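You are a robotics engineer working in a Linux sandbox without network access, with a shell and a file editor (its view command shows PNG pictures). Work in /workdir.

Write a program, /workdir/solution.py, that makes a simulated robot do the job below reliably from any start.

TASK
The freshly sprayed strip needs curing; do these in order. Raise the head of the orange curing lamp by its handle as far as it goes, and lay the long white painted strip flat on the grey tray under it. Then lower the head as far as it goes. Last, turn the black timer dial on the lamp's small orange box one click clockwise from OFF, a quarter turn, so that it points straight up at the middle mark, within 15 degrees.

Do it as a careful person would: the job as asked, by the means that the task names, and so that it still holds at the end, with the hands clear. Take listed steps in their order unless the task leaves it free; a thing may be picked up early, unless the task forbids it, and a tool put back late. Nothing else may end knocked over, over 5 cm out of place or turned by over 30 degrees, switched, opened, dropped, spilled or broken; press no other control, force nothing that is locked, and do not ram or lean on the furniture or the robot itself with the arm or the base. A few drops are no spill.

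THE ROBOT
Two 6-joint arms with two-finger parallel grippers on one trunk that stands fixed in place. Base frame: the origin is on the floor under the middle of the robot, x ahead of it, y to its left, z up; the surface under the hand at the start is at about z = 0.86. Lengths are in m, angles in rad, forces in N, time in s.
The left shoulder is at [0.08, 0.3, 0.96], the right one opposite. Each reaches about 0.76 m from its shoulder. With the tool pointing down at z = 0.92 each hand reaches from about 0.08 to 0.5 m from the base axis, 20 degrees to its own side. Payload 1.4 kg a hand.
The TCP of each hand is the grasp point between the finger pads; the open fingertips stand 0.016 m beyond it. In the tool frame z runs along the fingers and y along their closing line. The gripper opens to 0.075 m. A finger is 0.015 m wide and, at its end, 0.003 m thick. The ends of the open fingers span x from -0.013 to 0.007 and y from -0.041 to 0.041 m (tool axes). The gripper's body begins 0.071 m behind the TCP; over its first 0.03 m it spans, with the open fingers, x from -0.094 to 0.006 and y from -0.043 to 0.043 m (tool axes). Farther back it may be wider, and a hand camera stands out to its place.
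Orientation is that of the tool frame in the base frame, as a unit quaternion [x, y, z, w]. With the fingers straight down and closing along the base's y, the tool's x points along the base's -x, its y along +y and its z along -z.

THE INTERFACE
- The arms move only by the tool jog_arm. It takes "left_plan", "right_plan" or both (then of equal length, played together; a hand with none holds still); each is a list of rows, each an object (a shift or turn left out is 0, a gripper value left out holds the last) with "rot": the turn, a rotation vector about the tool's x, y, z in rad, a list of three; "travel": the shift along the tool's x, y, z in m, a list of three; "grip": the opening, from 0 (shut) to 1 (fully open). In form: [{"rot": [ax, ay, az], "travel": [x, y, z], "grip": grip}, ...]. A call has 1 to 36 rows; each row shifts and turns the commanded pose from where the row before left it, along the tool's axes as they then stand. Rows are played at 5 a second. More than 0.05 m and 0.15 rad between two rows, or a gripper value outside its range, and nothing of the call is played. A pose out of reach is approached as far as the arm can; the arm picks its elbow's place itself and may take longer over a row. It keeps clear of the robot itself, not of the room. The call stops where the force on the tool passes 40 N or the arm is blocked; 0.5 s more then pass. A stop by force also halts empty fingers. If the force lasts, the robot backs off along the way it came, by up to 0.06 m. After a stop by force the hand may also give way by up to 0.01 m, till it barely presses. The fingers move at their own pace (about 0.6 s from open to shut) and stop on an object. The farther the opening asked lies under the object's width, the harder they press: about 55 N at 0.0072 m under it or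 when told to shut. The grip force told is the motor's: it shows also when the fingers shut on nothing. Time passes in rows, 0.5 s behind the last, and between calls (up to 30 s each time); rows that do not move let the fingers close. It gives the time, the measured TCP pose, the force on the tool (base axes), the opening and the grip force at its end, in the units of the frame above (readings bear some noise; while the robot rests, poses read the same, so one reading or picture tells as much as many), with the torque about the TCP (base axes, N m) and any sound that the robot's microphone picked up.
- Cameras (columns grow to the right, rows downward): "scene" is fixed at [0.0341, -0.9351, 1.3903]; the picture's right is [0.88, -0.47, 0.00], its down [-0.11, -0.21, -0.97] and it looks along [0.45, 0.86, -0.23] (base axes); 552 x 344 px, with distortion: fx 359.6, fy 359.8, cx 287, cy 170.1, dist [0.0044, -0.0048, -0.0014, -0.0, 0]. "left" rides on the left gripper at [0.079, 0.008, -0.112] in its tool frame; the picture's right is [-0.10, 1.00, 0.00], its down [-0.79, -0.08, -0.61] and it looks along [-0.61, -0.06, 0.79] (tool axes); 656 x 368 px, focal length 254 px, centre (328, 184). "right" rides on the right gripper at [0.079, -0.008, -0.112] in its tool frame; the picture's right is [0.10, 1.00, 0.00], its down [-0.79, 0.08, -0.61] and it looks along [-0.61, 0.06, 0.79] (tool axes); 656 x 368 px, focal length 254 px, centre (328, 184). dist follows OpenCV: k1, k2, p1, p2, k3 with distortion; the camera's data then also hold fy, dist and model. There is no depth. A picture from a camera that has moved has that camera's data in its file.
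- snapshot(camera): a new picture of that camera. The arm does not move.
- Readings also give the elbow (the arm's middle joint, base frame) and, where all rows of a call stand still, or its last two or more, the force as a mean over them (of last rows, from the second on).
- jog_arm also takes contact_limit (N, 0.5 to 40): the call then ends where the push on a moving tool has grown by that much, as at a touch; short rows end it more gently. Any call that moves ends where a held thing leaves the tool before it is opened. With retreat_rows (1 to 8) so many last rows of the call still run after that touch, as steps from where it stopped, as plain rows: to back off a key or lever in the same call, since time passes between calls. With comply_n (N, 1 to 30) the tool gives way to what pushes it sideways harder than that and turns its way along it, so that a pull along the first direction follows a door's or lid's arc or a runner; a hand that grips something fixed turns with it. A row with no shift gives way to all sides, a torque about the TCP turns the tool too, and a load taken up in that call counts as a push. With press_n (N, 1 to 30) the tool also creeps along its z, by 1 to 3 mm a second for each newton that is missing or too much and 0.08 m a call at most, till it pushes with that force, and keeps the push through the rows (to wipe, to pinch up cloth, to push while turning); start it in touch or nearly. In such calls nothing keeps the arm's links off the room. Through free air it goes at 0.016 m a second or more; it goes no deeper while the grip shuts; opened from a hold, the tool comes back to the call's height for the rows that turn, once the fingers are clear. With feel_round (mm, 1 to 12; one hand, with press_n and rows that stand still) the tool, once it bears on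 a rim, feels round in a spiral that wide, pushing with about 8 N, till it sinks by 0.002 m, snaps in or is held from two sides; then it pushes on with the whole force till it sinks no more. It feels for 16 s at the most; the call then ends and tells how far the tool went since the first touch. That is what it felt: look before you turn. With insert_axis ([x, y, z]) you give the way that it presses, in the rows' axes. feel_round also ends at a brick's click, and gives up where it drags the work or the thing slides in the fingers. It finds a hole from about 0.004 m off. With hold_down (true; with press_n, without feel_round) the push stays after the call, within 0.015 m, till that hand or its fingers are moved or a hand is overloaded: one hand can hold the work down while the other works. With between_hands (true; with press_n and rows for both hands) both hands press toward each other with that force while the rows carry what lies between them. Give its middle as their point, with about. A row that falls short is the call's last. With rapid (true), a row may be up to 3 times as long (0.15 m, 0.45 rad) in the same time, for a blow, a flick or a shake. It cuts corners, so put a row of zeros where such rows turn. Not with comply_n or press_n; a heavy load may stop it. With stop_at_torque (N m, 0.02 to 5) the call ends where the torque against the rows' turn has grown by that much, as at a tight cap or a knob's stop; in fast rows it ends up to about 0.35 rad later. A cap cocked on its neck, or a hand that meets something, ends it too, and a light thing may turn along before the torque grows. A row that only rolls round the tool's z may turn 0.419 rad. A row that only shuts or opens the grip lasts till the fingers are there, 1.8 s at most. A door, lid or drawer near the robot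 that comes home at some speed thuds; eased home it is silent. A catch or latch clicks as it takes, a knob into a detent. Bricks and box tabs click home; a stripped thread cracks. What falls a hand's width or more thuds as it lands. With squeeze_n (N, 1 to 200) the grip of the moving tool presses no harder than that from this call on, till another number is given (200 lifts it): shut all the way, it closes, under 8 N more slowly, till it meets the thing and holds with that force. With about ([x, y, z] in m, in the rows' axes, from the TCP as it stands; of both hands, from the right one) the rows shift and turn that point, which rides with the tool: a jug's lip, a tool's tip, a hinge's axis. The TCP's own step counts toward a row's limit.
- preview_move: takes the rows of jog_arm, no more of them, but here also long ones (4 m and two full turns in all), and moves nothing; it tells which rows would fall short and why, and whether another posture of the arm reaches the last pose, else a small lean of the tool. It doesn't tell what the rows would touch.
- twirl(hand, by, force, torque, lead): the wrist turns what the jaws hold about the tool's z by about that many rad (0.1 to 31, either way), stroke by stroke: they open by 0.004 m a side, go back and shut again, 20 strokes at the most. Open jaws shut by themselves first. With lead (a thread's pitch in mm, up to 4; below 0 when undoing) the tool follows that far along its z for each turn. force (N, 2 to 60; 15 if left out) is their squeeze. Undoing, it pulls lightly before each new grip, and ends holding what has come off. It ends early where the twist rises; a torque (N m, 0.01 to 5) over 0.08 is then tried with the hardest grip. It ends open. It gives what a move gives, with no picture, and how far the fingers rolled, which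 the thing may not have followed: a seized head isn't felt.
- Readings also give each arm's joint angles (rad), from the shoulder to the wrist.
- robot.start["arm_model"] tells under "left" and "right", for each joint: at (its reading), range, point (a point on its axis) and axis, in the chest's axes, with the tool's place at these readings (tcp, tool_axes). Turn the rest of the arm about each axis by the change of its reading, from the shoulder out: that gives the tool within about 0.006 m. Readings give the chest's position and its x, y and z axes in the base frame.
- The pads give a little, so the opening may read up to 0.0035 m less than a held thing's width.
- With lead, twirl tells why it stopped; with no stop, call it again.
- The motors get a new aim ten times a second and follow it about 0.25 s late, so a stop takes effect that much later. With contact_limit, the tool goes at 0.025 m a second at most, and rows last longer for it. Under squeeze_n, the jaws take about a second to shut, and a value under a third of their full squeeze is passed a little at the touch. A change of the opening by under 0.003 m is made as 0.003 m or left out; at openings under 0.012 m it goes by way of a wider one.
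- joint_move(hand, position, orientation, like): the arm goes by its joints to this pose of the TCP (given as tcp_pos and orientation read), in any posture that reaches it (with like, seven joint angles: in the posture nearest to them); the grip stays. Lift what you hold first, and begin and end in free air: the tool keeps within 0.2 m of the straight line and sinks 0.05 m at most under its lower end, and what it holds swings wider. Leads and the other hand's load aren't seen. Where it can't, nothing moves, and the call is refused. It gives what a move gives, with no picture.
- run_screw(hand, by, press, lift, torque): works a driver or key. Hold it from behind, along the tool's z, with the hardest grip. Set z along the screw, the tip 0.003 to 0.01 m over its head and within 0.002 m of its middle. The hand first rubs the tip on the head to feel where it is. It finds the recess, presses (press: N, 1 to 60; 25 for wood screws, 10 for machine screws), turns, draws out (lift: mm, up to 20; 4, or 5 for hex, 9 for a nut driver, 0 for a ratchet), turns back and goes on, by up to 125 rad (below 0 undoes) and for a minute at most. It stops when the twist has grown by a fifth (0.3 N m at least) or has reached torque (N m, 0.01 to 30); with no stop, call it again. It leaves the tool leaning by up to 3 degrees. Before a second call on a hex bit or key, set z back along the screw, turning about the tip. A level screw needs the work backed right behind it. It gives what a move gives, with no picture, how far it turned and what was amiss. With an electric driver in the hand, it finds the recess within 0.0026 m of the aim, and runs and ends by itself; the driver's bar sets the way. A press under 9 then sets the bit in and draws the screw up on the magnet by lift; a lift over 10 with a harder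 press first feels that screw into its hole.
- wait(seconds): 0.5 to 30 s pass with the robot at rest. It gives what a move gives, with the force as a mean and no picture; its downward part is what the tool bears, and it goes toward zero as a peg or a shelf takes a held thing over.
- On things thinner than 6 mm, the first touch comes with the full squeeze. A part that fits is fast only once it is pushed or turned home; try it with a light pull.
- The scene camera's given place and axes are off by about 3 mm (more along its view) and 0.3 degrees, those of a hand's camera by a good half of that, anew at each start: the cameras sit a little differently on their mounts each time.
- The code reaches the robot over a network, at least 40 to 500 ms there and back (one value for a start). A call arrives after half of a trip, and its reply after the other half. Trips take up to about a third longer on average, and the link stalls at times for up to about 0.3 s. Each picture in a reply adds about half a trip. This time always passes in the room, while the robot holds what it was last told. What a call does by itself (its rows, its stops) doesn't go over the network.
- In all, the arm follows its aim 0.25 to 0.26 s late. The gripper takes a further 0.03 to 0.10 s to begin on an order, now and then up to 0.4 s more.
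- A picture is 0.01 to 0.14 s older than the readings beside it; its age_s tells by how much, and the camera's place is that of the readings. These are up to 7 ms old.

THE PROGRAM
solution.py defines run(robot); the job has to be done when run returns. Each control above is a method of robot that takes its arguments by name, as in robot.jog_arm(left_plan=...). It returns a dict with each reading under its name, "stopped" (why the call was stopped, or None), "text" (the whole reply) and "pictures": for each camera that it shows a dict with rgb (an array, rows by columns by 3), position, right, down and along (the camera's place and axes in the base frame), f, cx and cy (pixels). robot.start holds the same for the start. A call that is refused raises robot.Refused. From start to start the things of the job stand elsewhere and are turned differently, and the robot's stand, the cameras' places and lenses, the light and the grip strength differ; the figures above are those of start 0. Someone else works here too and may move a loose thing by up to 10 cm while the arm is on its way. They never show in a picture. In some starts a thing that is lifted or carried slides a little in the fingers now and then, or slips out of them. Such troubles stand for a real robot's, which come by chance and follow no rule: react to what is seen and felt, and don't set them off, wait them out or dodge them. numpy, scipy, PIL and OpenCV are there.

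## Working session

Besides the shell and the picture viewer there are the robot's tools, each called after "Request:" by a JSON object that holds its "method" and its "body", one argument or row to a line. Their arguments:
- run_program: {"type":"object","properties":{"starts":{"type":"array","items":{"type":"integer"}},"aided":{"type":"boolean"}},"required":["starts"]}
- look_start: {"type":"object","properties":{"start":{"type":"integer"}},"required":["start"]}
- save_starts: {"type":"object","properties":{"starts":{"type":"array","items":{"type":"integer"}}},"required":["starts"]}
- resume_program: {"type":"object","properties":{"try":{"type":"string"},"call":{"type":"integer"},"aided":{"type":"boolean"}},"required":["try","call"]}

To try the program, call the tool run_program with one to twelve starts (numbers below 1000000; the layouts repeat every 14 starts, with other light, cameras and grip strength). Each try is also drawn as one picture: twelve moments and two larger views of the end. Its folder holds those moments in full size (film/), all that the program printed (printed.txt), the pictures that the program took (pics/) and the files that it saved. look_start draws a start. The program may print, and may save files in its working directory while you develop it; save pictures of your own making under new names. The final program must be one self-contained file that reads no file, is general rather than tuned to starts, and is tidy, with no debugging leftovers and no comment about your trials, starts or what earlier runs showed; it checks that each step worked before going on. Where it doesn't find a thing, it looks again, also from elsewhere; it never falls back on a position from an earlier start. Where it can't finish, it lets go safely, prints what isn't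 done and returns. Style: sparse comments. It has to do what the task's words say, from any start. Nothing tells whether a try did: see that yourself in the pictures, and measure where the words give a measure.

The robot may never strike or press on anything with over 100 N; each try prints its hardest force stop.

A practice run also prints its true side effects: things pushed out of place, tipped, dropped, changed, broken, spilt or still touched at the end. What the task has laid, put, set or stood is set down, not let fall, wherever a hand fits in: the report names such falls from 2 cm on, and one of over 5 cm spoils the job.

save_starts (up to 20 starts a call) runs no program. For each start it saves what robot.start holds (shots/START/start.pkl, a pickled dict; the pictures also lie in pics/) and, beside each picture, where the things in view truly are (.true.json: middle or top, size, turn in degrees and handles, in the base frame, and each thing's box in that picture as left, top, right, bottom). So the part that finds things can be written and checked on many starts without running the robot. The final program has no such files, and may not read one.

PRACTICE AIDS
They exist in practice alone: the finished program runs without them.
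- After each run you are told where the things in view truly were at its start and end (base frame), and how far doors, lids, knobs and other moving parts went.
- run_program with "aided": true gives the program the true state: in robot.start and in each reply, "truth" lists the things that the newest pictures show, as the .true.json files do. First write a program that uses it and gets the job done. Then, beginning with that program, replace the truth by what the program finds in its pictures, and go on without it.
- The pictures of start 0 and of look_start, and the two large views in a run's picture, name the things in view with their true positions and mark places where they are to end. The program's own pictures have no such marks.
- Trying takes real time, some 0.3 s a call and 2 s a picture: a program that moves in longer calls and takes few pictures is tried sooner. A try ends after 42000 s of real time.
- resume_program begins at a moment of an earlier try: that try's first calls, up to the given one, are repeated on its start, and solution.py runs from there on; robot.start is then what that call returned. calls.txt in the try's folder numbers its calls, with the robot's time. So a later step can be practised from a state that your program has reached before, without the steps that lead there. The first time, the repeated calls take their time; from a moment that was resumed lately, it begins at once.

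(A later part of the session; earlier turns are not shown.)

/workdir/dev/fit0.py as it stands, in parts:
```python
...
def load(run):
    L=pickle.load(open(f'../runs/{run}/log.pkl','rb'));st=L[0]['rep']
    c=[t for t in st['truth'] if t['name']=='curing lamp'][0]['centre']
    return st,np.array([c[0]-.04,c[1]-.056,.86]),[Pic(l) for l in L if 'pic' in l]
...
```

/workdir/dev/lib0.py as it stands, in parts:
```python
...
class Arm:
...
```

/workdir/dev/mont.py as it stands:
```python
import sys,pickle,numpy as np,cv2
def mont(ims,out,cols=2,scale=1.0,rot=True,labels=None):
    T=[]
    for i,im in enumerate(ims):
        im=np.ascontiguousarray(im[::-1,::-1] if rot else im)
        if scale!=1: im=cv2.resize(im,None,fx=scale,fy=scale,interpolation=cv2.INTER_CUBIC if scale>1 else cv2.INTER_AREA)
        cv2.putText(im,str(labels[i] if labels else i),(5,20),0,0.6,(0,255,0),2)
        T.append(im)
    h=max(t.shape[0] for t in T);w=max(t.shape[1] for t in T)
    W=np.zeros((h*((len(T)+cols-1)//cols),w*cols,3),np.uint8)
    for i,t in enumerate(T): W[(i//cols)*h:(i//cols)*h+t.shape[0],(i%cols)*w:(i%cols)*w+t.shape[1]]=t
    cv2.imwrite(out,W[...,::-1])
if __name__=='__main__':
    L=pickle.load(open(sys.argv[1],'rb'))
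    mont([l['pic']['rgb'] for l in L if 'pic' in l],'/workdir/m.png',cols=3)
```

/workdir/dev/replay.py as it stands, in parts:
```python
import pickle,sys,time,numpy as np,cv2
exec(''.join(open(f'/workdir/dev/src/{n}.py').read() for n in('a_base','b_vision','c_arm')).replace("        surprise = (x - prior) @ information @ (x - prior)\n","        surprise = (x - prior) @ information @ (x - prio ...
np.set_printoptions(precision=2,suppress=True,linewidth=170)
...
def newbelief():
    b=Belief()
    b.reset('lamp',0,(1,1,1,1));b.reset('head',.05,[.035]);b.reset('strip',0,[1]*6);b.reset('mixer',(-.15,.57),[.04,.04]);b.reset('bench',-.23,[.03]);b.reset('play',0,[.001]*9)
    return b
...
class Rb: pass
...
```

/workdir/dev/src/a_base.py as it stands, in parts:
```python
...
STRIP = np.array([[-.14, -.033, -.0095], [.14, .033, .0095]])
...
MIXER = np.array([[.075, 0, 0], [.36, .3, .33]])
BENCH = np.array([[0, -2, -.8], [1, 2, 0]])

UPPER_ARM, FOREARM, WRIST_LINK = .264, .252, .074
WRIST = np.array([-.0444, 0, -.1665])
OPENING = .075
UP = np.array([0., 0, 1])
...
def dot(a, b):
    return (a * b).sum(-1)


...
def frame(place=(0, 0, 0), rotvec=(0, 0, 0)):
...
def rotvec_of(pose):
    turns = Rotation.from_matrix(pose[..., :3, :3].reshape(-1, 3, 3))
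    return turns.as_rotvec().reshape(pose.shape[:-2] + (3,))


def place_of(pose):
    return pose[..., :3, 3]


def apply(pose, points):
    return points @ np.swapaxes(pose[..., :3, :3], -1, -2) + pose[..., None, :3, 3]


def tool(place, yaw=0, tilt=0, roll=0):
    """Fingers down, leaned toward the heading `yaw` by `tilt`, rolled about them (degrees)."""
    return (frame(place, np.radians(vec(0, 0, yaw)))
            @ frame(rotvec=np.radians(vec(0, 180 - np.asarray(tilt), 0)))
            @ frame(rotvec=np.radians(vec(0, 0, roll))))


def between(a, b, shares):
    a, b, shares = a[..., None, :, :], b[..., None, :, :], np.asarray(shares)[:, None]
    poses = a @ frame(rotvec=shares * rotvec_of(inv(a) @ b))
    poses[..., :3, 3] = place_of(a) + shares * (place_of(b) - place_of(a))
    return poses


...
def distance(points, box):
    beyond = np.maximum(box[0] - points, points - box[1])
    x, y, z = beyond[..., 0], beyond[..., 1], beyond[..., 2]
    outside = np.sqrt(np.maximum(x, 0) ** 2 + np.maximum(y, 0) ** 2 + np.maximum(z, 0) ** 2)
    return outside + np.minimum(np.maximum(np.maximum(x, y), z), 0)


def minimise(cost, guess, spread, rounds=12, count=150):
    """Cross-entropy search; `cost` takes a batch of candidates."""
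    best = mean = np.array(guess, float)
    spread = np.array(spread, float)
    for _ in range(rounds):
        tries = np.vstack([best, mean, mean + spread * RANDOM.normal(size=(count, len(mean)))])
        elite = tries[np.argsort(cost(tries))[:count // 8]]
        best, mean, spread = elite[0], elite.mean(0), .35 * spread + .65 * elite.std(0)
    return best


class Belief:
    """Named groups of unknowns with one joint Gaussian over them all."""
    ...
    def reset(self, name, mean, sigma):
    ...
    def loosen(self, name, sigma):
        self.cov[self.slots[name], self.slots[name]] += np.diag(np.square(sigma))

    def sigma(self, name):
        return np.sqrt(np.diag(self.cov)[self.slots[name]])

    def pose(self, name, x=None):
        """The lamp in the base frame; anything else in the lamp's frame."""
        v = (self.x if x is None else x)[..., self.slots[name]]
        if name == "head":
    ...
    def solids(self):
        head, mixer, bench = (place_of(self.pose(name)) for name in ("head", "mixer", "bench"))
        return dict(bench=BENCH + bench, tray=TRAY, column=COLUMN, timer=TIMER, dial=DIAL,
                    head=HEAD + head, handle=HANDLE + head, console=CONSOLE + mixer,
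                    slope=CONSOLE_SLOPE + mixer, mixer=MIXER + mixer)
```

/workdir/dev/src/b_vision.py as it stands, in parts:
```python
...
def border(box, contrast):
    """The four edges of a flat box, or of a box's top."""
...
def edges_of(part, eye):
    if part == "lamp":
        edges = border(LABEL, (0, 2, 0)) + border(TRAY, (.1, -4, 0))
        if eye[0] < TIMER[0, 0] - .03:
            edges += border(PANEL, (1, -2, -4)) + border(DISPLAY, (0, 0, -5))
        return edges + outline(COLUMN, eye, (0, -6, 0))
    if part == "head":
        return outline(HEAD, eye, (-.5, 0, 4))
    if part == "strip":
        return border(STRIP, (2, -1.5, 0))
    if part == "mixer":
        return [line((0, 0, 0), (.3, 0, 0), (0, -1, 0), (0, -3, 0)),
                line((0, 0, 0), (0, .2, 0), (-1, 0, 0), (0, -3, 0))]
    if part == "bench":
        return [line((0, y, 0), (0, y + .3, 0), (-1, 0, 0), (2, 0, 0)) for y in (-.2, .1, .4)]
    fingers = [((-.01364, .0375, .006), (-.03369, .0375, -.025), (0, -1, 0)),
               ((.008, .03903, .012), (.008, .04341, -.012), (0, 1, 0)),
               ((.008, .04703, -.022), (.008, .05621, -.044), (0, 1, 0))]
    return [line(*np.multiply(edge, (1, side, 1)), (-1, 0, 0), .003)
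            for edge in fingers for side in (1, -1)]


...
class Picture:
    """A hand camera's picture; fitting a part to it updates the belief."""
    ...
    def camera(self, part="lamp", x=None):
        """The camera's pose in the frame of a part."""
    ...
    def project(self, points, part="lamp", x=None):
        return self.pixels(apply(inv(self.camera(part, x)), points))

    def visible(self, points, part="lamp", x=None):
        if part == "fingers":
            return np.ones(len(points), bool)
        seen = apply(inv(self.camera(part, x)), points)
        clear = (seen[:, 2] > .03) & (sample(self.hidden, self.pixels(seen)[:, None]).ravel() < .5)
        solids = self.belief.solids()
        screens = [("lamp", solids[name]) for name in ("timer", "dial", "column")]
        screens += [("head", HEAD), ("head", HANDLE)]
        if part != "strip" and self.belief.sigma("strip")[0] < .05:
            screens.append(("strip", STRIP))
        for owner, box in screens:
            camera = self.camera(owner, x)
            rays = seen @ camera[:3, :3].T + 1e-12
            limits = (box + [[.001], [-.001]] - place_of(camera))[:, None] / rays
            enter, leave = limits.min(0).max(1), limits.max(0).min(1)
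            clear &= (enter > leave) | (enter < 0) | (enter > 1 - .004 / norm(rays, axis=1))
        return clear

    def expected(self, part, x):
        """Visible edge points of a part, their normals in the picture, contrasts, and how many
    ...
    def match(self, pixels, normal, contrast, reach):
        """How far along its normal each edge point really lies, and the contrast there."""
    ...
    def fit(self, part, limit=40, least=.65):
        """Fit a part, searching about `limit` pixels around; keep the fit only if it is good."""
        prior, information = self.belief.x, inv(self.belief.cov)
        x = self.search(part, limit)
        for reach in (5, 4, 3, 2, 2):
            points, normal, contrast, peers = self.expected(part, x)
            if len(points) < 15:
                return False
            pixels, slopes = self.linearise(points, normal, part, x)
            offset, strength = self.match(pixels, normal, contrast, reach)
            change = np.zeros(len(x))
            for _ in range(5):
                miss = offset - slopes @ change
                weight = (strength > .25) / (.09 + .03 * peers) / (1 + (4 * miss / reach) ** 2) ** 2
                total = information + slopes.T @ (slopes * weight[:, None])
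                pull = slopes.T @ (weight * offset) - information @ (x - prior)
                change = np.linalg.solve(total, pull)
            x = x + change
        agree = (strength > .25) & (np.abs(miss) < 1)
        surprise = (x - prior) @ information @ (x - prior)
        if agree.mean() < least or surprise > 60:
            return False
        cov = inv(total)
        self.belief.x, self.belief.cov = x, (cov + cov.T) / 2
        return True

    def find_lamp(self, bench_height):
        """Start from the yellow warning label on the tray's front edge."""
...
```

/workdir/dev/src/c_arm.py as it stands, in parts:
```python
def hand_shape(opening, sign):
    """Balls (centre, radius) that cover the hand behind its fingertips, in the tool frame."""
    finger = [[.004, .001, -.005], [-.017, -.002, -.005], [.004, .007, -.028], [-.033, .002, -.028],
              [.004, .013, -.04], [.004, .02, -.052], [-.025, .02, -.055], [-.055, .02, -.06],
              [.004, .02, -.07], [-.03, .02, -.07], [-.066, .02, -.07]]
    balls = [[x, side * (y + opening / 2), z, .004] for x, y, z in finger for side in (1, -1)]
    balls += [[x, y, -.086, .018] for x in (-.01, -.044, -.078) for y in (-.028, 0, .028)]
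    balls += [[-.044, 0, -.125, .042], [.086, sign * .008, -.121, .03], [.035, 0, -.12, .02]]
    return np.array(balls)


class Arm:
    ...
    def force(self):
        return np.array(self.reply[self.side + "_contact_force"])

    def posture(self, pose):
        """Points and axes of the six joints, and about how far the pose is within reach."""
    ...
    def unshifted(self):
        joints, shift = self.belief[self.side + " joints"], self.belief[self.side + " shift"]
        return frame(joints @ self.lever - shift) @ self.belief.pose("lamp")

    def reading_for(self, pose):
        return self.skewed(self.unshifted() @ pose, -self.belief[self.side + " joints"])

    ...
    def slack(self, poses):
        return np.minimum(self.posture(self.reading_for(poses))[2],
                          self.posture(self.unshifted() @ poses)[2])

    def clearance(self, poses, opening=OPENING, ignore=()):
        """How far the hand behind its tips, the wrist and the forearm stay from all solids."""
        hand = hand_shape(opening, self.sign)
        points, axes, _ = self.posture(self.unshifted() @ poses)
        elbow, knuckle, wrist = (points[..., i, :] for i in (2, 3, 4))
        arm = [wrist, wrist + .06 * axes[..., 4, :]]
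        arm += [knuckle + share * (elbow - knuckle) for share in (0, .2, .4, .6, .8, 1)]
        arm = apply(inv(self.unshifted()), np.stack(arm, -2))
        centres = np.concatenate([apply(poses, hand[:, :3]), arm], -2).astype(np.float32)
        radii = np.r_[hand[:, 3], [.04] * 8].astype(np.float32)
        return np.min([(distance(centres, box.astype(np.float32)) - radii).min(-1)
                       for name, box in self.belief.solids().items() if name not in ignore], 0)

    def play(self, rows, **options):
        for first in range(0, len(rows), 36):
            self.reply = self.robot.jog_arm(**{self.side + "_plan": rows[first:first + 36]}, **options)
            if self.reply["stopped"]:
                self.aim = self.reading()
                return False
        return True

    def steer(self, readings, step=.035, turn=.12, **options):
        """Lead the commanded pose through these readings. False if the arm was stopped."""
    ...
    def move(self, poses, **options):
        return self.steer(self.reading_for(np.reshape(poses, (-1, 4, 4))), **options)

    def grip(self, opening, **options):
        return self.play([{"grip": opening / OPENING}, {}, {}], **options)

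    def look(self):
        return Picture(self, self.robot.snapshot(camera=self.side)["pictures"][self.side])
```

View /workdir/m.png

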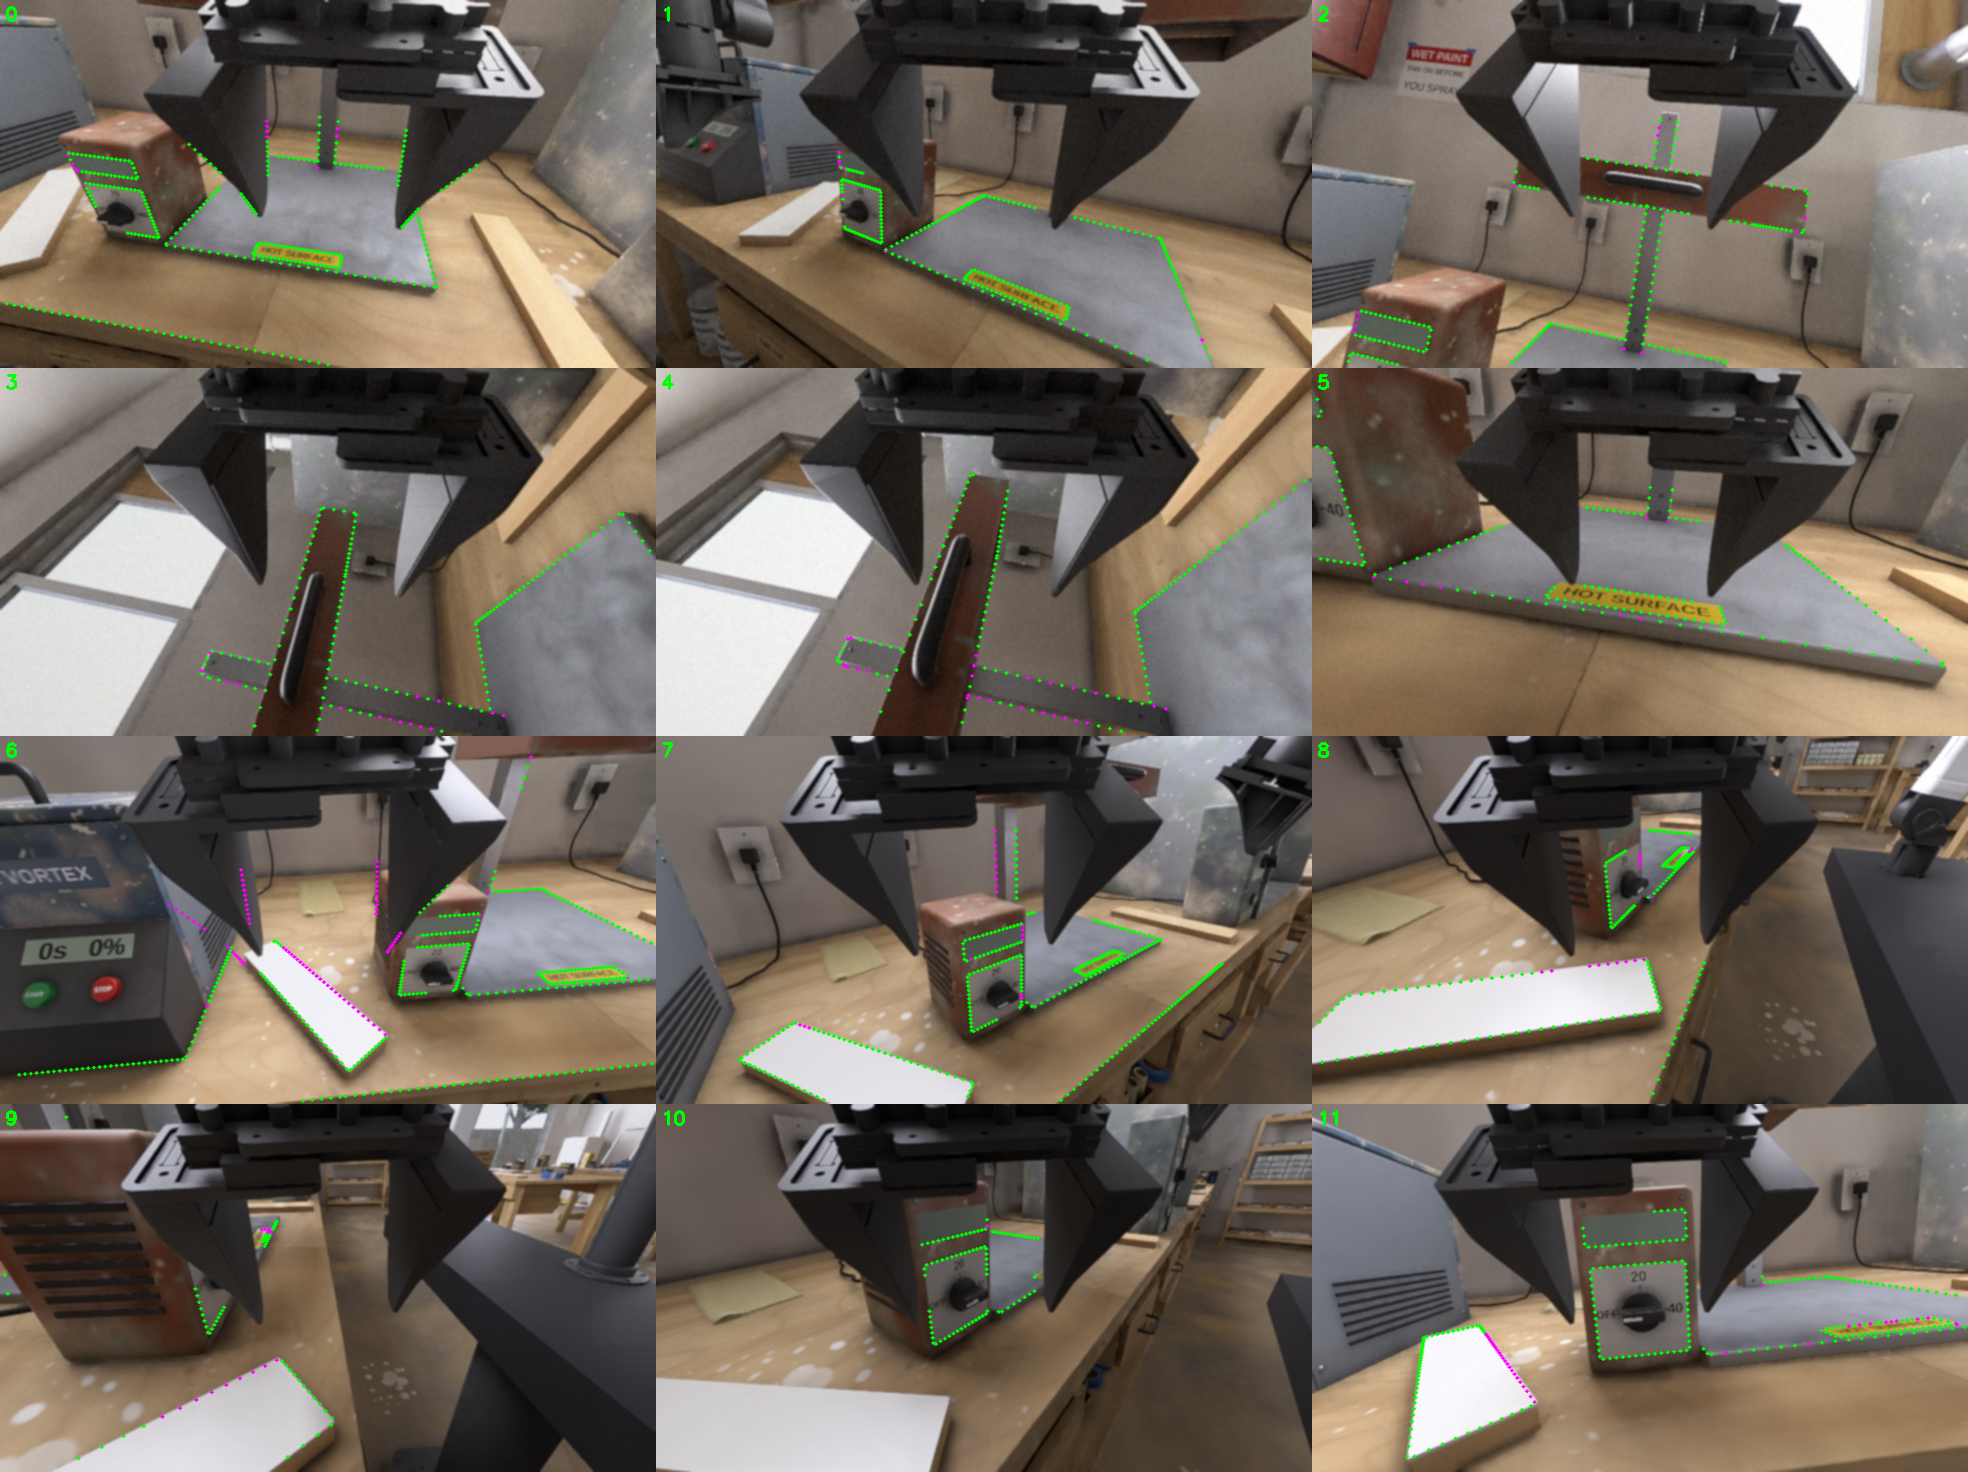

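```bash
cd /workdir/dev; cat > stripdim.py <<'E'
from replay import *
from scipy.optimize import least_squares
obs=[];crops=[]
for run in('004_start9','004_start11','004_start6','004_start2'):
    L=pickle.load(open(f'../runs/{run}/log.pkl','rb'));rb=Rb();rb.start=L[0]['rep'];b=newbelief()
    A={s:Arm(rb,s,b) for s in('left','right')};T={t['name']:t for t in rb.start['truth']};c=T['curing lamp']['centre'];O=np.array([c[0]-.04,c[1]-.056,.86])
    s=T['sprayed toe strip']
    for i,l in enumerate([l for l in L if 'pic' in l]):
        a=A[l['side']];a.reply=l['rep'];pic=Picture(a,l['pic'])
        ok=pic.find_lamp(.86) if i==0 else pic.fit('lamp')
        if i in(0,3,16,18,19,20,23) and ok:
            b.reset('strip',(*(np.array(s['centre'])-O)[:2],.0095,np.radians(s['yaw']),0,0),[.001]*6)
            P,n,W,_=pic.expected('strip',b.x)
            if len(P)<15: continue
            u=pic.project(P,'strip');off,st=pic.match(u,n,W,5)
            eye=place_of(pic.camera('strip'));out=''
            for ax,sg in((1,1),(1,-1),(0,1),(0,-1)):
                m=(np.abs(P[:,ax]-sg*STRIP[1,ax])<1e-6)&(st>.25)
                if m.sum()>3:
                    d=np.eye(3)[ax]*sg*.001;sc=dot(pic.project(P[m]+d,'strip')-u[m],n[m])
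                    out+=' | %s%s %s %.2fpx (%.2f px/mm)'%('xy'[ax],'+' if sg>0 else '-','near' if eye[ax]*sg>STRIP[1,ax] else 'far ',np.median(off[m]),np.median(sc))
            print(run,i,out)
            if i==20: crops.append(l['pic']['rgb'][20:170,0:250])
mont(crops,'../m.png',cols=2,scale=3.5)
E
python3 stripdim.py
```

```text
004_start9 0  | y+ far  1.18px (0.53 px/mm) | y- near 0.26px (0.64 px/mm) | x+ far  1.20px (0.19 px/mm) | x- near -0.21px (0.46 px/mm)
004_start9 3  | y+ far  1.02px (0.31 px/mm) | y- near 0.27px (0.38 px/mm) | x+ far  1.12px (0.12 px/mm) | x- near -0.15px (0.32 px/mm)
004_start9 16  | y+ near -0.02px (0.71 px/mm) | y- far  1.22px (0.53 px/mm) | x- near -0.31px (0.89 px/mm)
004_start9 18  | y+ near -0.00px (0.67 px/mm) | y- far  1.19px (0.54 px/mm) | x+ far  0.72px (0.31 px/mm) | x- near -0.41px (0.89 px/mm)
004_start9 19  | y+ near -0.93px (1.14 px/mm) | y- far  1.74px (0.79 px/mm) | x+ far  0.58px (0.42 px/mm)
004_start9 20  | y+ near -1.14px (1.11 px/mm) | y- far  1.94px (0.69 px/mm) | x+ far  1.20px (0.80 px/mm) | x- far  0.02px (1.03 px/mm)
004_start9 23  | y+ far  0.88px (1.32 px/mm) | y- far  1.01px (0.98 px/mm) | x+ far  0.66px (0.15 px/mm) | x- near -1.14px (0.87 px/mm)
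004_start11 0  | y+ near 0.48px (0.39 px/mm) | y- far  0.34px (0.33 px/mm) | x+ near -0.17px (0.31 px/mm)
004_start11 3  | y+ near -0.02px (0.27 px/mm) | y- far  0.64px (0.21 px/mm) | x+ near -0.49px (0.22 px/mm)
004_start11 16  | y+ far  1.31px (0.38 px/mm) | y- near -0.40px (0.44 px/mm) | x+ near -0.01px (0.40 px/mm) | x- far  0.41px (0.17 px/mm)
004_start11 18  | y+ far  1.10px (0.44 px/mm) | x+ near -0.20px (0.40 px/mm)
004_start11 19  | y+ far  1.42px (0.47 px/mm) | y- near -0.20px (0.62 px/mm) | x+ near -0.04px (0.46 px/mm) | x- far  0.60px (0.19 px/mm)
004_start11 20  | y+ far  1.51px (0.65 px/mm) | y- near -0.10px (1.04 px/mm) | x+ near -0.61px (0.98 px/mm) | x- far  1.44px (0.44 px/mm)
004_start11 23  | y+ near 1.17px (0.71 px/mm) | y- far  1.46px (0.56 px/mm) | x+ near -0.16px (0.52 px/mm) | x- far  1.00px (0.11 px/mm)
004_start6 0  | y+ near 0.68px (0.43 px/mm) | y- far  0.93px (0.37 px/mm) | x+ near 0.20px (0.39 px/mm)
004_start6 3  | y+ near 0.49px (0.26 px/mm) | y- far  1.17px (0.21 px/mm) | x+ near 0.05px (0.26 px/mm)
004_start6 16  | y+ far  0.85px (0.47 px/mm) | y- near 0.29px (0.59 px/mm) | x+ near -0.49px (0.53 px/mm) | x- far  0.55px (0.19 px/mm)
004_start6 18  | y+ far  0.59px (0.47 px/mm) | y- near 0.24px (0.54 px/mm) | x+ near -0.53px (0.53 px/mm) | x- far  0.62px (0.20 px/mm)
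004_start6 19  | y+ far  1.00px (0.71 px/mm) | y- near -0.08px (0.95 px/mm) | x+ near -0.57px (0.66 px/mm) | x- far  0.54px (0.24 px/mm)
004_start6 20  | y+ far  1.02px (0.71 px/mm) | y- near 0.53px (1.18 px/mm) | x+ near -0.86px (1.05 px/mm) | x- far  1.74px (0.47 px/mm)
004_start6 23  | y+ near 0.39px (0.73 px/mm) | y- far  1.02px (0.58 px/mm) | x+ near -0.73px (0.58 px/mm) | x- far  0.41px (0.11 px/mm)
004_start2 0  | y+ far  0.70px (0.24 px/mm) | y- near 0.33px (0.28 px/mm) | x- near -0.29px (0.63 px/mm)
004_start2 3  | y+ far  0.79px (0.14 px/mm) | y- near -0.07px (0.17 px/mm) | x- near -0.27px (0.48 px/mm)
004_start2 16  | y+ far  -0.03px (0.51 px/mm) | y- near 0.93px (0.54 px/mm) | x+ far  0.64px (0.21 px/mm) | x- near -0.94px (0.61 px/mm)
004_start2 18  | y+ far  0.37px (0.50 px/mm) | y- near 0.60px (0.63 px/mm) | x- near -0.63px (0.61 px/mm)
004_start2 19  | y+ far  0.12px (0.73 px/mm) | y- near 1.06px (0.73 px/mm) | x+ far  0.71px (0.24 px/mm)
004_start2 20  | y+ near 0.77px (1.42 px/mm) | y- far  1.22px (0.95 px/mm) | x+ far  1.60px (0.42 px/mm) | x- near -0.89px (1.48 px/mm)
004_start2 23  | y+ far  1.01px (0.39 px/mm) | y- near 0.15px (0.53 px/mm) | x+ far  0.82px (0.19 px/mm)
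```

View /workdir/m.png

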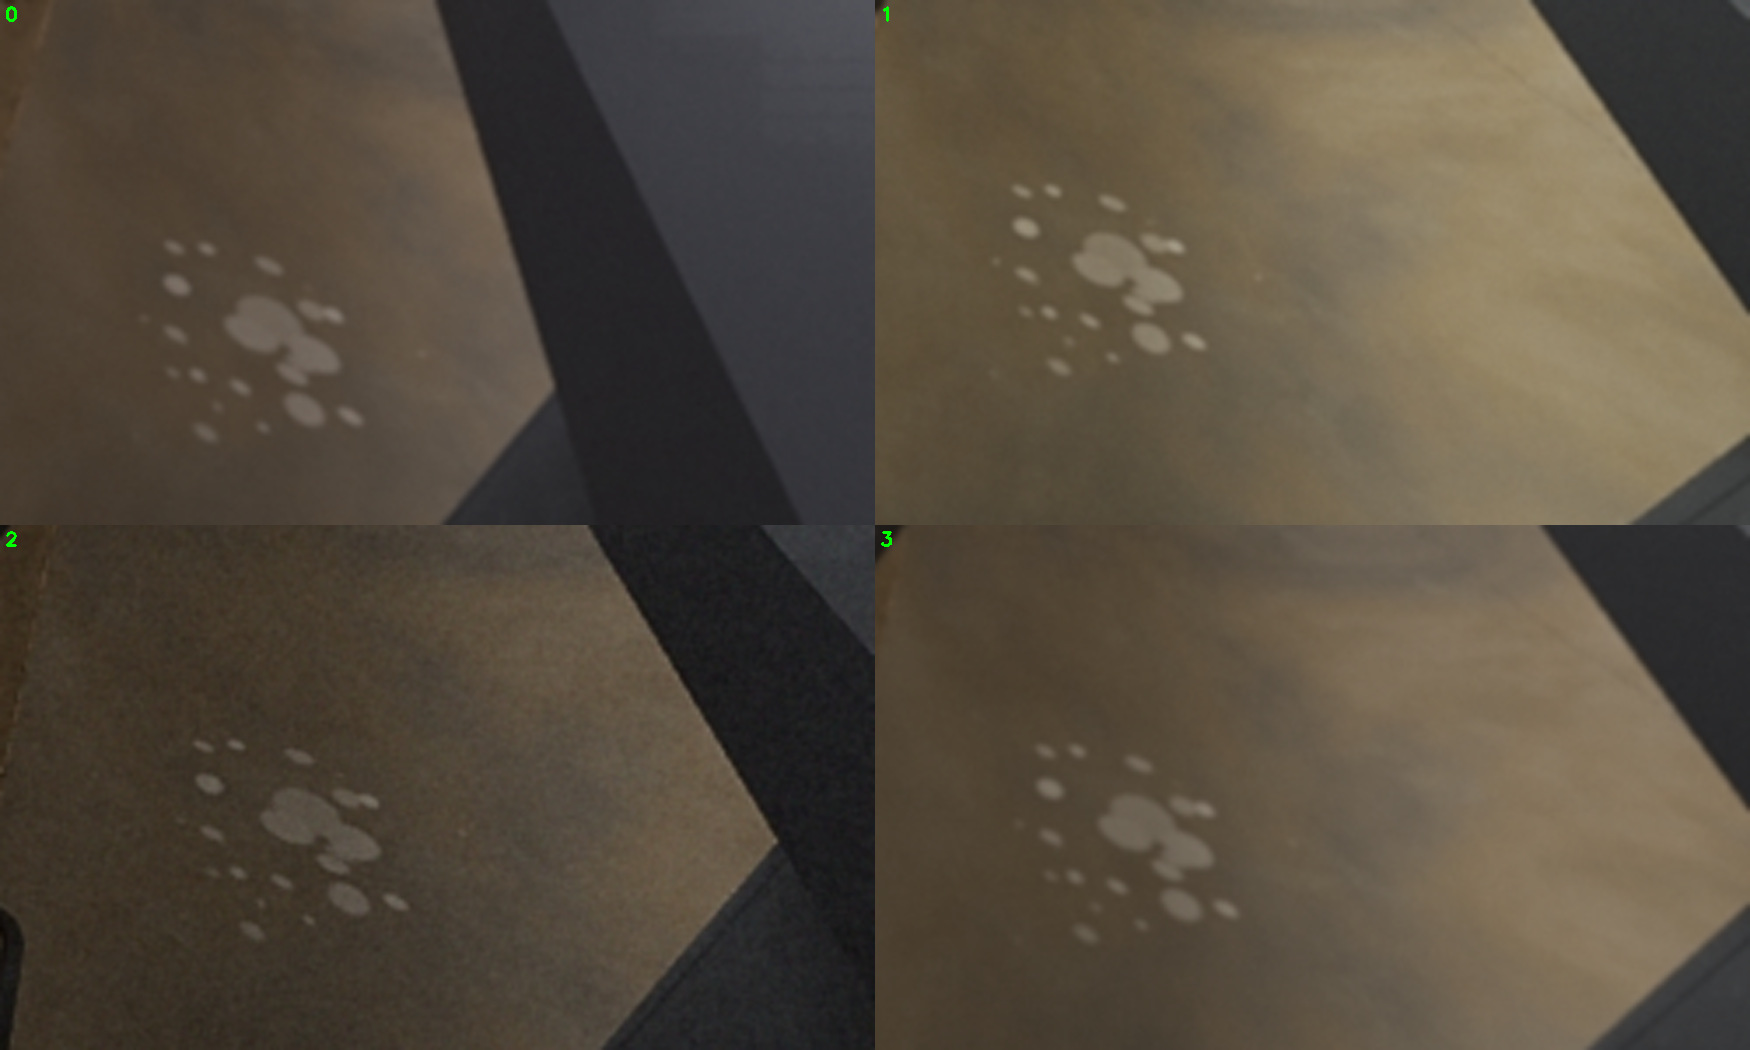

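```bash
cd /workdir/dev/src; python3 - <<'E'
s=open('b_vision.py').read()
s=s.replace("return border(STRIP, (2, -1.5, 0))","return border(STRIP + PAINT * UP, (2, -1.5, 0))")
s=s.replace("""            change = np.zeros(len(x))
""","""            offset -= GLARE if part == "strip" else 0
            change = np.zeros(len(x))
""")
open('b_vision.py','w').write(s)
s=open('a_base.py').read()
s=s.replace("BENCH = np.array([[0, -2, -.8], [1, 2, 0]])\n","BENCH = np.array([[0, -2, -.8], [1, 2, 0]])\nPAINT, GLARE = .0008, .5  # the white coat's thickness (m), and how far it shines over its edge (px)\n")
s=s.replace('''def minimise(''','''def peril(gap, scale=.007):
    return np.exp(-np.maximum(gap, 0) / scale) + 3 * np.maximum(-gap, 0) / scale


def minimise(''')
open('a_base.py','w').write(s)
s=open('c_arm.py').read()
s=s.replace('''cover the hand behind its fingertips, in the tool frame."""''','''cover the hand, in the tool frame."""''')
s=s.replace("""    finger = [[.004, .001, -.005], [-.017, -.002, -.005], [.004, .007, -.028], [-.033, .002, -.028],
              [.004, .013, -.04], [.004, .02, -.052], [-.025, .02, -.055], [-.055, .02, -.06],
              [.004, .02, -.07], [-.03, .02, -.07], [-.066, .02, -.07]]
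""","""    finger = [[.003, 0, .012], [-.005, 0, .012], [.004, .001, -.005], [-.017, 0, -.005],
              [.004, .007, -.028], [-.033, .002, -.028], [.004, .013, -.04], [.004, .02, -.052],
              [-.025, .02, -.055], [-.055, .02, -.06], [.004, .02, -.07], [-.03, .02, -.07],
              [-.066, .02, -.07]]
""")
a=s.index("    def clearance(");b=s.index("    def play(")
s=s[:a]+'''    def clearances(self, poses, opening=OPENING, ignore=()):
        """For each solid, how far hand, wrist and forearm stay from it."""
        hand = hand_shape(opening, self.sign)
        points, axes, _ = self.posture(self.unshifted() @ poses)
        elbow, knuckle, wrist = (points[..., i, :] for i in (2, 3, 4))
        arm = [wrist, wrist + .06 * axes[..., 4, :]]
        arm += [knuckle + share * (elbow - knuckle) for share in (0, .2, .4, .6, .8, 1)]
        arm = apply(inv(self.unshifted()), np.stack(arm, -2))
        balls = np.concatenate([apply(poses, hand[:, :3]), arm], -2)
        radii = np.r_[hand[:, 3], [.04] * 8]
        gaps = [distance(balls, box) for name, box in self.belief.solids().items() if name not in ignore]
        if "strip" not in ignore and self.belief.knows("strip"):
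            gaps.append(distance(apply(inv(self.belief.pose("strip")), balls), STRIP))
        return (np.array(gaps) - radii).min(-1)

    def risk(self, poses, opening=OPENING, ignore=(), scale=.007):
        return (peril(self.clearances(poses, opening, ignore), scale).sum(0)
                + peril(self.slack(poses), .004))

    def feasible(self, poses, opening=OPENING, ignore=()):
        return self.clearances(poses, opening, ignore).min() > 0 and self.slack(poses).min() > 0

'''+s[b:]
s=s.replace('''    def grip(self''','''    def travel(self, goal):
        """Go through free air by way of two points chosen to keep clear of everything."""
        start, opening = self.pose(), self.opening()

        def route(v):
            v = v.reshape(-1, 2, 4)
            vias = start @ frame(rotvec=v[..., 3:] * rotvec_of(inv(start) @ goal))
            vias[..., :3, 3] = v[..., :3]
            stops = np.stack(np.broadcast_arrays(start, vias[:, 0], vias[:, 1], goal), 1)
            return between(stops[:, :-1], stops[:, 1:], np.arange(1, 7) / 6).reshape(len(v), -1, 4, 4)

        def cost(v):
            poses = route(v)
            before = np.concatenate([np.broadcast_to(start, poses[:, :1].shape), poses[:, :-1]], 1)
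            steps = norm((poses - before)[..., :3, :] * [.1, .1, .1, 1], axis=(-2, -1))
            return dot(steps, 1 + 30 * self.risk(poses, opening, scale=.012)) + 5 * dot(steps, steps)

        guess = np.c_[place_of(between(start, goal, [1 / 3, 2 / 3])), [1 / 3, 2 / 3]].ravel()
        if self.risk(route(guess), opening, scale=.012).max() > .1:
            guess = minimise(cost, guess, [.06, .06, .06, .2] * 2, 8, 80)
        return self.move(route(guess)[0, 5::6])

    def settle(self, pose, tolerance=.0012):
        """Shift the command until the soft joints have really brought the hand to the pose."""
        for _ in range(6):
            wanted, reading = self.reading_for(pose), self.reading()
            miss, twist = place_of(wanted) - place_of(reading), rotvec_of(wanted @ inv(reading))
            if norm(miss) < tolerance and norm(twist) < 12 * tolerance:
                return True
            aim = frame(rotvec=twist) @ self.aim
            aim[:3, 3] = place_of(self.aim) + miss
            self.steer([aim])
        return False

    def grip(self''')
open('c_arm.py','w').write(s)
s=open('a_base.py').read()
s=s.replace('''    def sigma(self, name):
        return np.sqrt(np.diag(self.cov)[self.slots[name]])
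''','''    def sigma(self, name):
        return np.sqrt(np.diag(self.cov)[self.slots[name]])

    def knows(self, name):
        return self.sigma(name).max() < .5
''')
s=s.replace('''    beyond = np.maximum(box[0] - points, points - box[1])
    x, y, z = beyond[..., 0], beyond[..., 1], beyond[..., 2]
''','''    x, y, z = (np.maximum(box[0, i] - points[..., i], points[..., i] - box[1, i]) for i in range(3))
''')
open('a_base.py','w').write(s)
s=open('b_vision.py').read()
s=s.replace('self.belief.sigma("strip")[0] < .05','self.belief.knows("strip")')
open('b_vision.py','w').write(s)
E
cat > hook.py <<'E'


# ---- development hook
import pickle, time
np.set_printoptions(precision=1, suppress=True, linewidth=170)
LOG = []; PICS = []; VERB = 1
def TRUTH(rep): return {t['name']: t for t in rep.get('truth') or []}
_play = Arm.play
def play(self, rows, **o):
    aim = self.aim
    r = _play(self, rows, **o)
    now = self.reading()
    LOG.append(dict(side=self.side, aim=aim, rep={k: v for k, v in self.reply.items() if k != 'pictures'}, o=o))
    if VERB or not r:
        print(' ', self.side[0], 't%.1f' % self.reply['time_s'], 'n%d' % len(rows), 'at', place_of(self.pose()) * 1000, 'lag', (place_of(now) - place_of(aim)) * 1000,
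              np.degrees(rotvec_of(now @ inv(aim))), 'F', self.force(), 'w%.1f' % (self.opening() * 1000), self.reply['stopped'] or '', self.reply.get('sound') or '')
    return r
Arm.play = play
_init = Picture.__init__
def init(self, arm, shot):
    _init(self, arm, shot); self.dbg = []
    PICS.append((self, dict(side=arm.side, rep={k: v for k, v in arm.reply.items() if k != 'pictures'}, pic=shot, x=self.belief.x.copy(), cov=self.belief.cov.copy(), slots=self.belief.slots)))
Picture.__init__ = init
_fit = Picture.fit
def fit(self, part, *a, **k):
    n = len(self.dbg); r = _fit(self, part, *a, **k)
    d = self.dbg[-1] if len(self.dbg) > n else None
    v = self.belief[part] if part in self.belief.slots else self.belief[self.arm.side + ' camera'][:3]
    print('    pic', len(PICS) - 1, part, 'OK' if r else 'FAIL', d and 'q%.2f n%d s%.0f' % (d[2].mean(), len(d[2]), d[3]), v[:3] * 1000, np.degrees(v[3:]))
    return r
Picture.fit = fit
def dump():
    for p, d in PICS: d['dbg'] = p.dbg
    pickle.dump(dict(log=LOG, pics=[d for _, d in PICS]), open('log.pkl', 'wb'))
E
cat > ../build.py <<'E'
import sys
d='/workdir/dev/src/'
mode=sys.argv[1]
s=''.join(open(d+n+'.py').read() for n in('a_base','b_vision','c_arm','d_job'))
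if mode!='final':
    k="        surprise = (x - prior) @ information @ (x - prior)\n"
    assert k in s
    s=s.replace(k,k+"        self.dbg.append((part, pixels, agree, surprise))\n")
    s+=open(d+'hook.py').read()+open(d+mode+'.py').read()
open('/workdir/solution.py','w').write(s)
compile(s,'solution.py','exec')
E
cat > ../show.py <<'E'
import pickle,sys,numpy as np,cv2
sys.path.insert(0,'/workdir/dev')
from mont import mont
import glob
run=sorted(glob.glob('/workdir/runs/'+sys.argv[1]))[-1]
P=pickle.load(open(run+'/log.pkl','rb'))['pics']
idx=[int(a) for a in sys.argv[2:]] or list(range(len(P)))
ims=[]
for i in idx:
    im=P[i]['pic']['rgb'].copy()
    for part,px,ag,_ in P[i]['dbg']:
        for u,g in zip(px,ag): cv2.circle(im,tuple((u*16).round().astype(int)),18,(0,255,0) if g else (255,0,255),-1,cv2.LINE_AA,4)
    ims.append(im)
mont(ims,'/workdir/m.png',cols=2 if len(idx)<=4 else 3 if len(idx)<=12 else 4,scale=1 if len(idx)<=6 else .8 if len(idx)<=12 else .6,labels=idx)
E
touch d_job.py
cat > x1.py <<'E'
def run(robot):
    b=Belief()
    b.reset('lamp',0,(1,1,1,1));b.reset('head',.05,[.035]);b.reset('strip',0,[1]*6);b.reset('mixer',(-.15,.57),[.04,.04]);b.reset('bench',-.23,[.03]);b.reset('play',0,[.001]*9)
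    L,R=Arm(robot,'left',b),Arm(robot,'right',b)
    try:
        for a in (L,R):
            Picture(a,robot.start['pictures'][a.side]).fit('fingers')
            up=frame((0,0,.03))@a.aim;back=frame((-.08,0,.04))@a.aim
            a.steer([up,back,tool((.29,a.sign*.25,1.08),0,30)])
        p=R.look();p.find_lamp(.86);p.fit('bench')
        R.travel(tool((-.26,0,.32),0,60));p=R.look();p.fit('lamp');p.fit('head')
        h=lambda dx,dz=0:tool((-.115+dx,0,.395-b['head'][0]+dz),0,90,90)
        R.travel(h(-.06));p=R.look();p.fit('lamp');p.fit('head')
        R.settle(h(-.04));R.move(h(0),step=.015);R.settle(h(0),.002)
        R.grip(0);print(R.reply['text'])
        for i in range(14):
            ok=R.steer([frame((0,0,.01))@R.aim],step=.011)
            print([t['now'] for t in R.reply.get('truth',[]) if 'head' in t['name']],R.reply['right_wrist_torque'])
            if not ok: break
        print(R.reply['text'])
        R.play([{},{}]);R.play([{},{}])
        R.grip(OPENING)
        R.steer([frame((-.06,0,0))@R.aim])
        b.loosen('head',[.04]);p=R.look();p.fit('lamp');p.fit('head')
        R.settle(h(-.04));R.move(h(0),step=.015);R.settle(h(0),.002)
        R.grip(0)
        for i in range(10):
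            ok=R.steer([frame((0,0,-.02))@R.aim],step=.011)
            print(R.reply['right_wrist_torque'])
            if not ok: break
        print(R.reply['text'])
        R.play([{},{}])
        R.grip(OPENING)
        R.steer([frame((-.06,0,0))@R.aim])
        b.loosen('head',[.06]);p=R.look();p.fit('lamp');p.fit('head')
    finally: dump()
E
python3 ../build.py x1
```

```text
(no output)
```

Request:
{"method": "run_program", "body": {
  "starts": [9],
  "aided": true
}}

```text
start 9: the program ran to its end; ended at 68 s after 52 calls; force stops 0; side effects: none; picture: runs/005_start9/film.png
truly, at the start (base frame, m): curing lamp head middle [0.629, -0.17, 1.206], slid to 0.055 (shut 0.0, open 0.1); sprayed toe strip middle [0.5, 0.274, 0.869], turned 35.0 degrees; curing tray top [0.59, -0.17, 0.875], turned -90.0 degrees; curing timer middle [0.459, 0.087, 0.92], turned to -0.0 degrees (shut 0.0, open 180.0); bare filler strip middle [0.51, -0.51, 0.869], turned -180.0 degrees; standoff drawer middle [0.523, -0.45, 0.674], slid to 0.0 (shut 0.0, open 0.32); brush drawer middle [0.523, 0.15, 0.674], slid to 0.0 (shut 0.0, open 0.32); curing lamp middle [0.63, -0.114, 1.127], turned -90.0 degrees; paint mixer middle [0.59, 0.57, 0.995], turned -90.0 degrees; paint mixer lid middle [0.628, 0.57, 1.14], turned to -0.0 degrees (shut 0.0, open 100.0)
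truly, at the end (base frame, m): curing lamp head middle [0.629, -0.17, 1.161], slid to 0.1 (shut 0.0, open 0.1); sprayed toe strip middle [0.5, 0.274, 0.869], turned 35.0 degrees; curing tray top [0.59, -0.17, 0.875], turned -90.0 degrees; curing timer middle [0.459, 0.087, 0.92], turned to 0.0 degrees (shut 0.0, open 180.0); curing lamp middle [0.63, -0.114, 1.127], turned -90.0 degrees; bare filler strip middle [0.51, -0.51, 0.869], turned -180.0 degrees
truly, parts that move: curing lamp head slides from 0 (shut) to 100 (open) mm: 55 at the start, 55 to 100 on the way, 100 at the end; curing timer turns from 0 (shut) to 180 (open) degrees: -0 at the start, -0 to -0 on the way, 0 at the end; standoff drawer slides from 0 (shut) to 320 (open) mm: 0 at the start, 0 to 0 on the way, 0 at the end; brush drawer slides from 0 (shut) to 320 (open) mm: 0 at the start, 0 to 0 on the way, 0 at the end; paint mixer lid turns from 0 (shut) to 100 (open) degrees: -0 at the start, -0 to -0 on the way, -0 at the end
4] lag [-1.6 -0.6 18.5] [-1.5 -3.   0.6] F [0.7 1.  3.5] w13.7  
[-0.12, 0.13, 0.04]
  r t54.0 n3 at [-115.1   -1.2  338.5] lag [-2.6 -1.6 37.5] [-1.1 -6.6  0.8] F [1.5 1.3 6.2] w13.7  
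[-0.36, 0.05, -0.08]
  r t55.3 n3 at [-116.    -1.1  337.6] lag [-4.4 -1.8 56.4] [ -0.6 -10.1   0.7] F [5.4 2.6 8.4] w13.7  
[-0.57, -0.04, -0.08]
  r t56.5 n3 at [-115.9   -1.2  333. ] lag [-5.1 -2.1 71.6] [ -0.3 -12.8   0.7] F [ 7.5  3.6 10.7] w13.7  
[-0.67, 0.0, -0.26]
  r t57.7 n3 at [-116.1   -1.   315.5] lag [-5.5 -2.  74. ] [ -0.3 -13.4   0.8] F [5.3 3.2 9.8] w13.7  
[-0.72, -0.09, -0.15]
  r t59.0 n3 at [-116.    -1.   299.8] lag [-5.6 -2.  78.2] [ -0.2 -14.2   1.1] F [ 4.5  3.4 10.2] w14.0  
[-0.74, -0.15, -0.15]
  r t60.2 n3 at [-115.9   -0.8  291.2] lag [-6.1 -2.  89.4] [  0.  -16.5   1.1] F [ 3.1  2.7 13. ] w14.0  
[-0.93, 0.06, -0.11]
  r t61.5 n3 at [-116.3   -0.8  287.5] lag [ -7.3  -2.3 105.3] [  0.6 -19.6   1.1] F [ 7.3  3.3 15.3] w14.0  
[-1.03, 0.01, -0.19]
  r t62.7 n3 at [-116.3   -0.8  285. ] lag [ -8.2  -2.5 122.4] [  1.2 -23.1   1.3] F [ 6.9  5.8 18.8] w14.3  
[-0.99, -0.01, -0.41]
  r t63.9 n3 at [-114.9   -0.3  280.3] lag [ -7.6  -2.2 137.2] [  2.  -25.9   1.2] F [11.2  6.2 23.1] w14.6  
[-1.18, 0.36, -0.57]
time_s: 63.9
left_tcp_pos: [0.289, 0.2486, 1.0793]
left_orientation: [0.001, 0.966, -0.001, 0.257]
left_contact_force: [-0.3, 0.3, 0.2]
left_wrist_torque: [0.01, -0.03, 0.0]
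left_grip_width: 0.075
left_gripper_force: 0.1
left_joint angles: [0.269, -0.367, 0.0, 1.754, 1.248, 1.7, 0.232]
left_elbow: [-0.0119, 0.32, 1.207]
right_tcp_pos: [0.4568, -0.1757, 1.1557]
right_orientation: [0.386, 0.336, 0.648, 0.564]
right_contact_force: [11.2, 6.2, 23.1]
right_wrist_torque: [-1.18, 0.36, -0.57]
right_grip_width: 0.0146
right_gripper_force: 51.8
right_joint angles: [0.309, 0.056, 0.0, 2.602, -1.606, 1.841, 1.559]
right_elbow: [0.0929, -0.2889, 1.2241]
right joints allow a turn about the tool's z of: [0.349, -3.665]
chest position: [0.0002, 0.0002, 0.9599]
chest axes: [[1.0, 0.0, 0.0], [0.0, 1.0, -0.0004], [0.0, 0.0004, 1.0]]
stops so far: 1
  r t65.0 n2 at [-114.9   -0.3  280.2] lag [ -7.6  -2.2 137.1] [  2.  -25.9   1.2] F [11.3  5.7 24.6] w14.6  
  r t66.6 n3 at [-107.5   -3.6  147.3] lag [ 6.  -3.7  5.9] [-1.2 -1.5  0.9] F [ 0.7  0.2 -2. ] w74.5  
  r t67.8 n3 at [-164.9   -5.8  141.1] lag [ 8.9 -6.3 -0. ] [-1.6 -0.4  0.5] F [ 3.4  0.2 -1. ] w74.5  
    pic 6 lamp OK q0.75 n105 s2 [ 590.7 -167.6  859.7] [1.1]
    pic 6 head OK q0.70 n20 s0 [97.5] []
```

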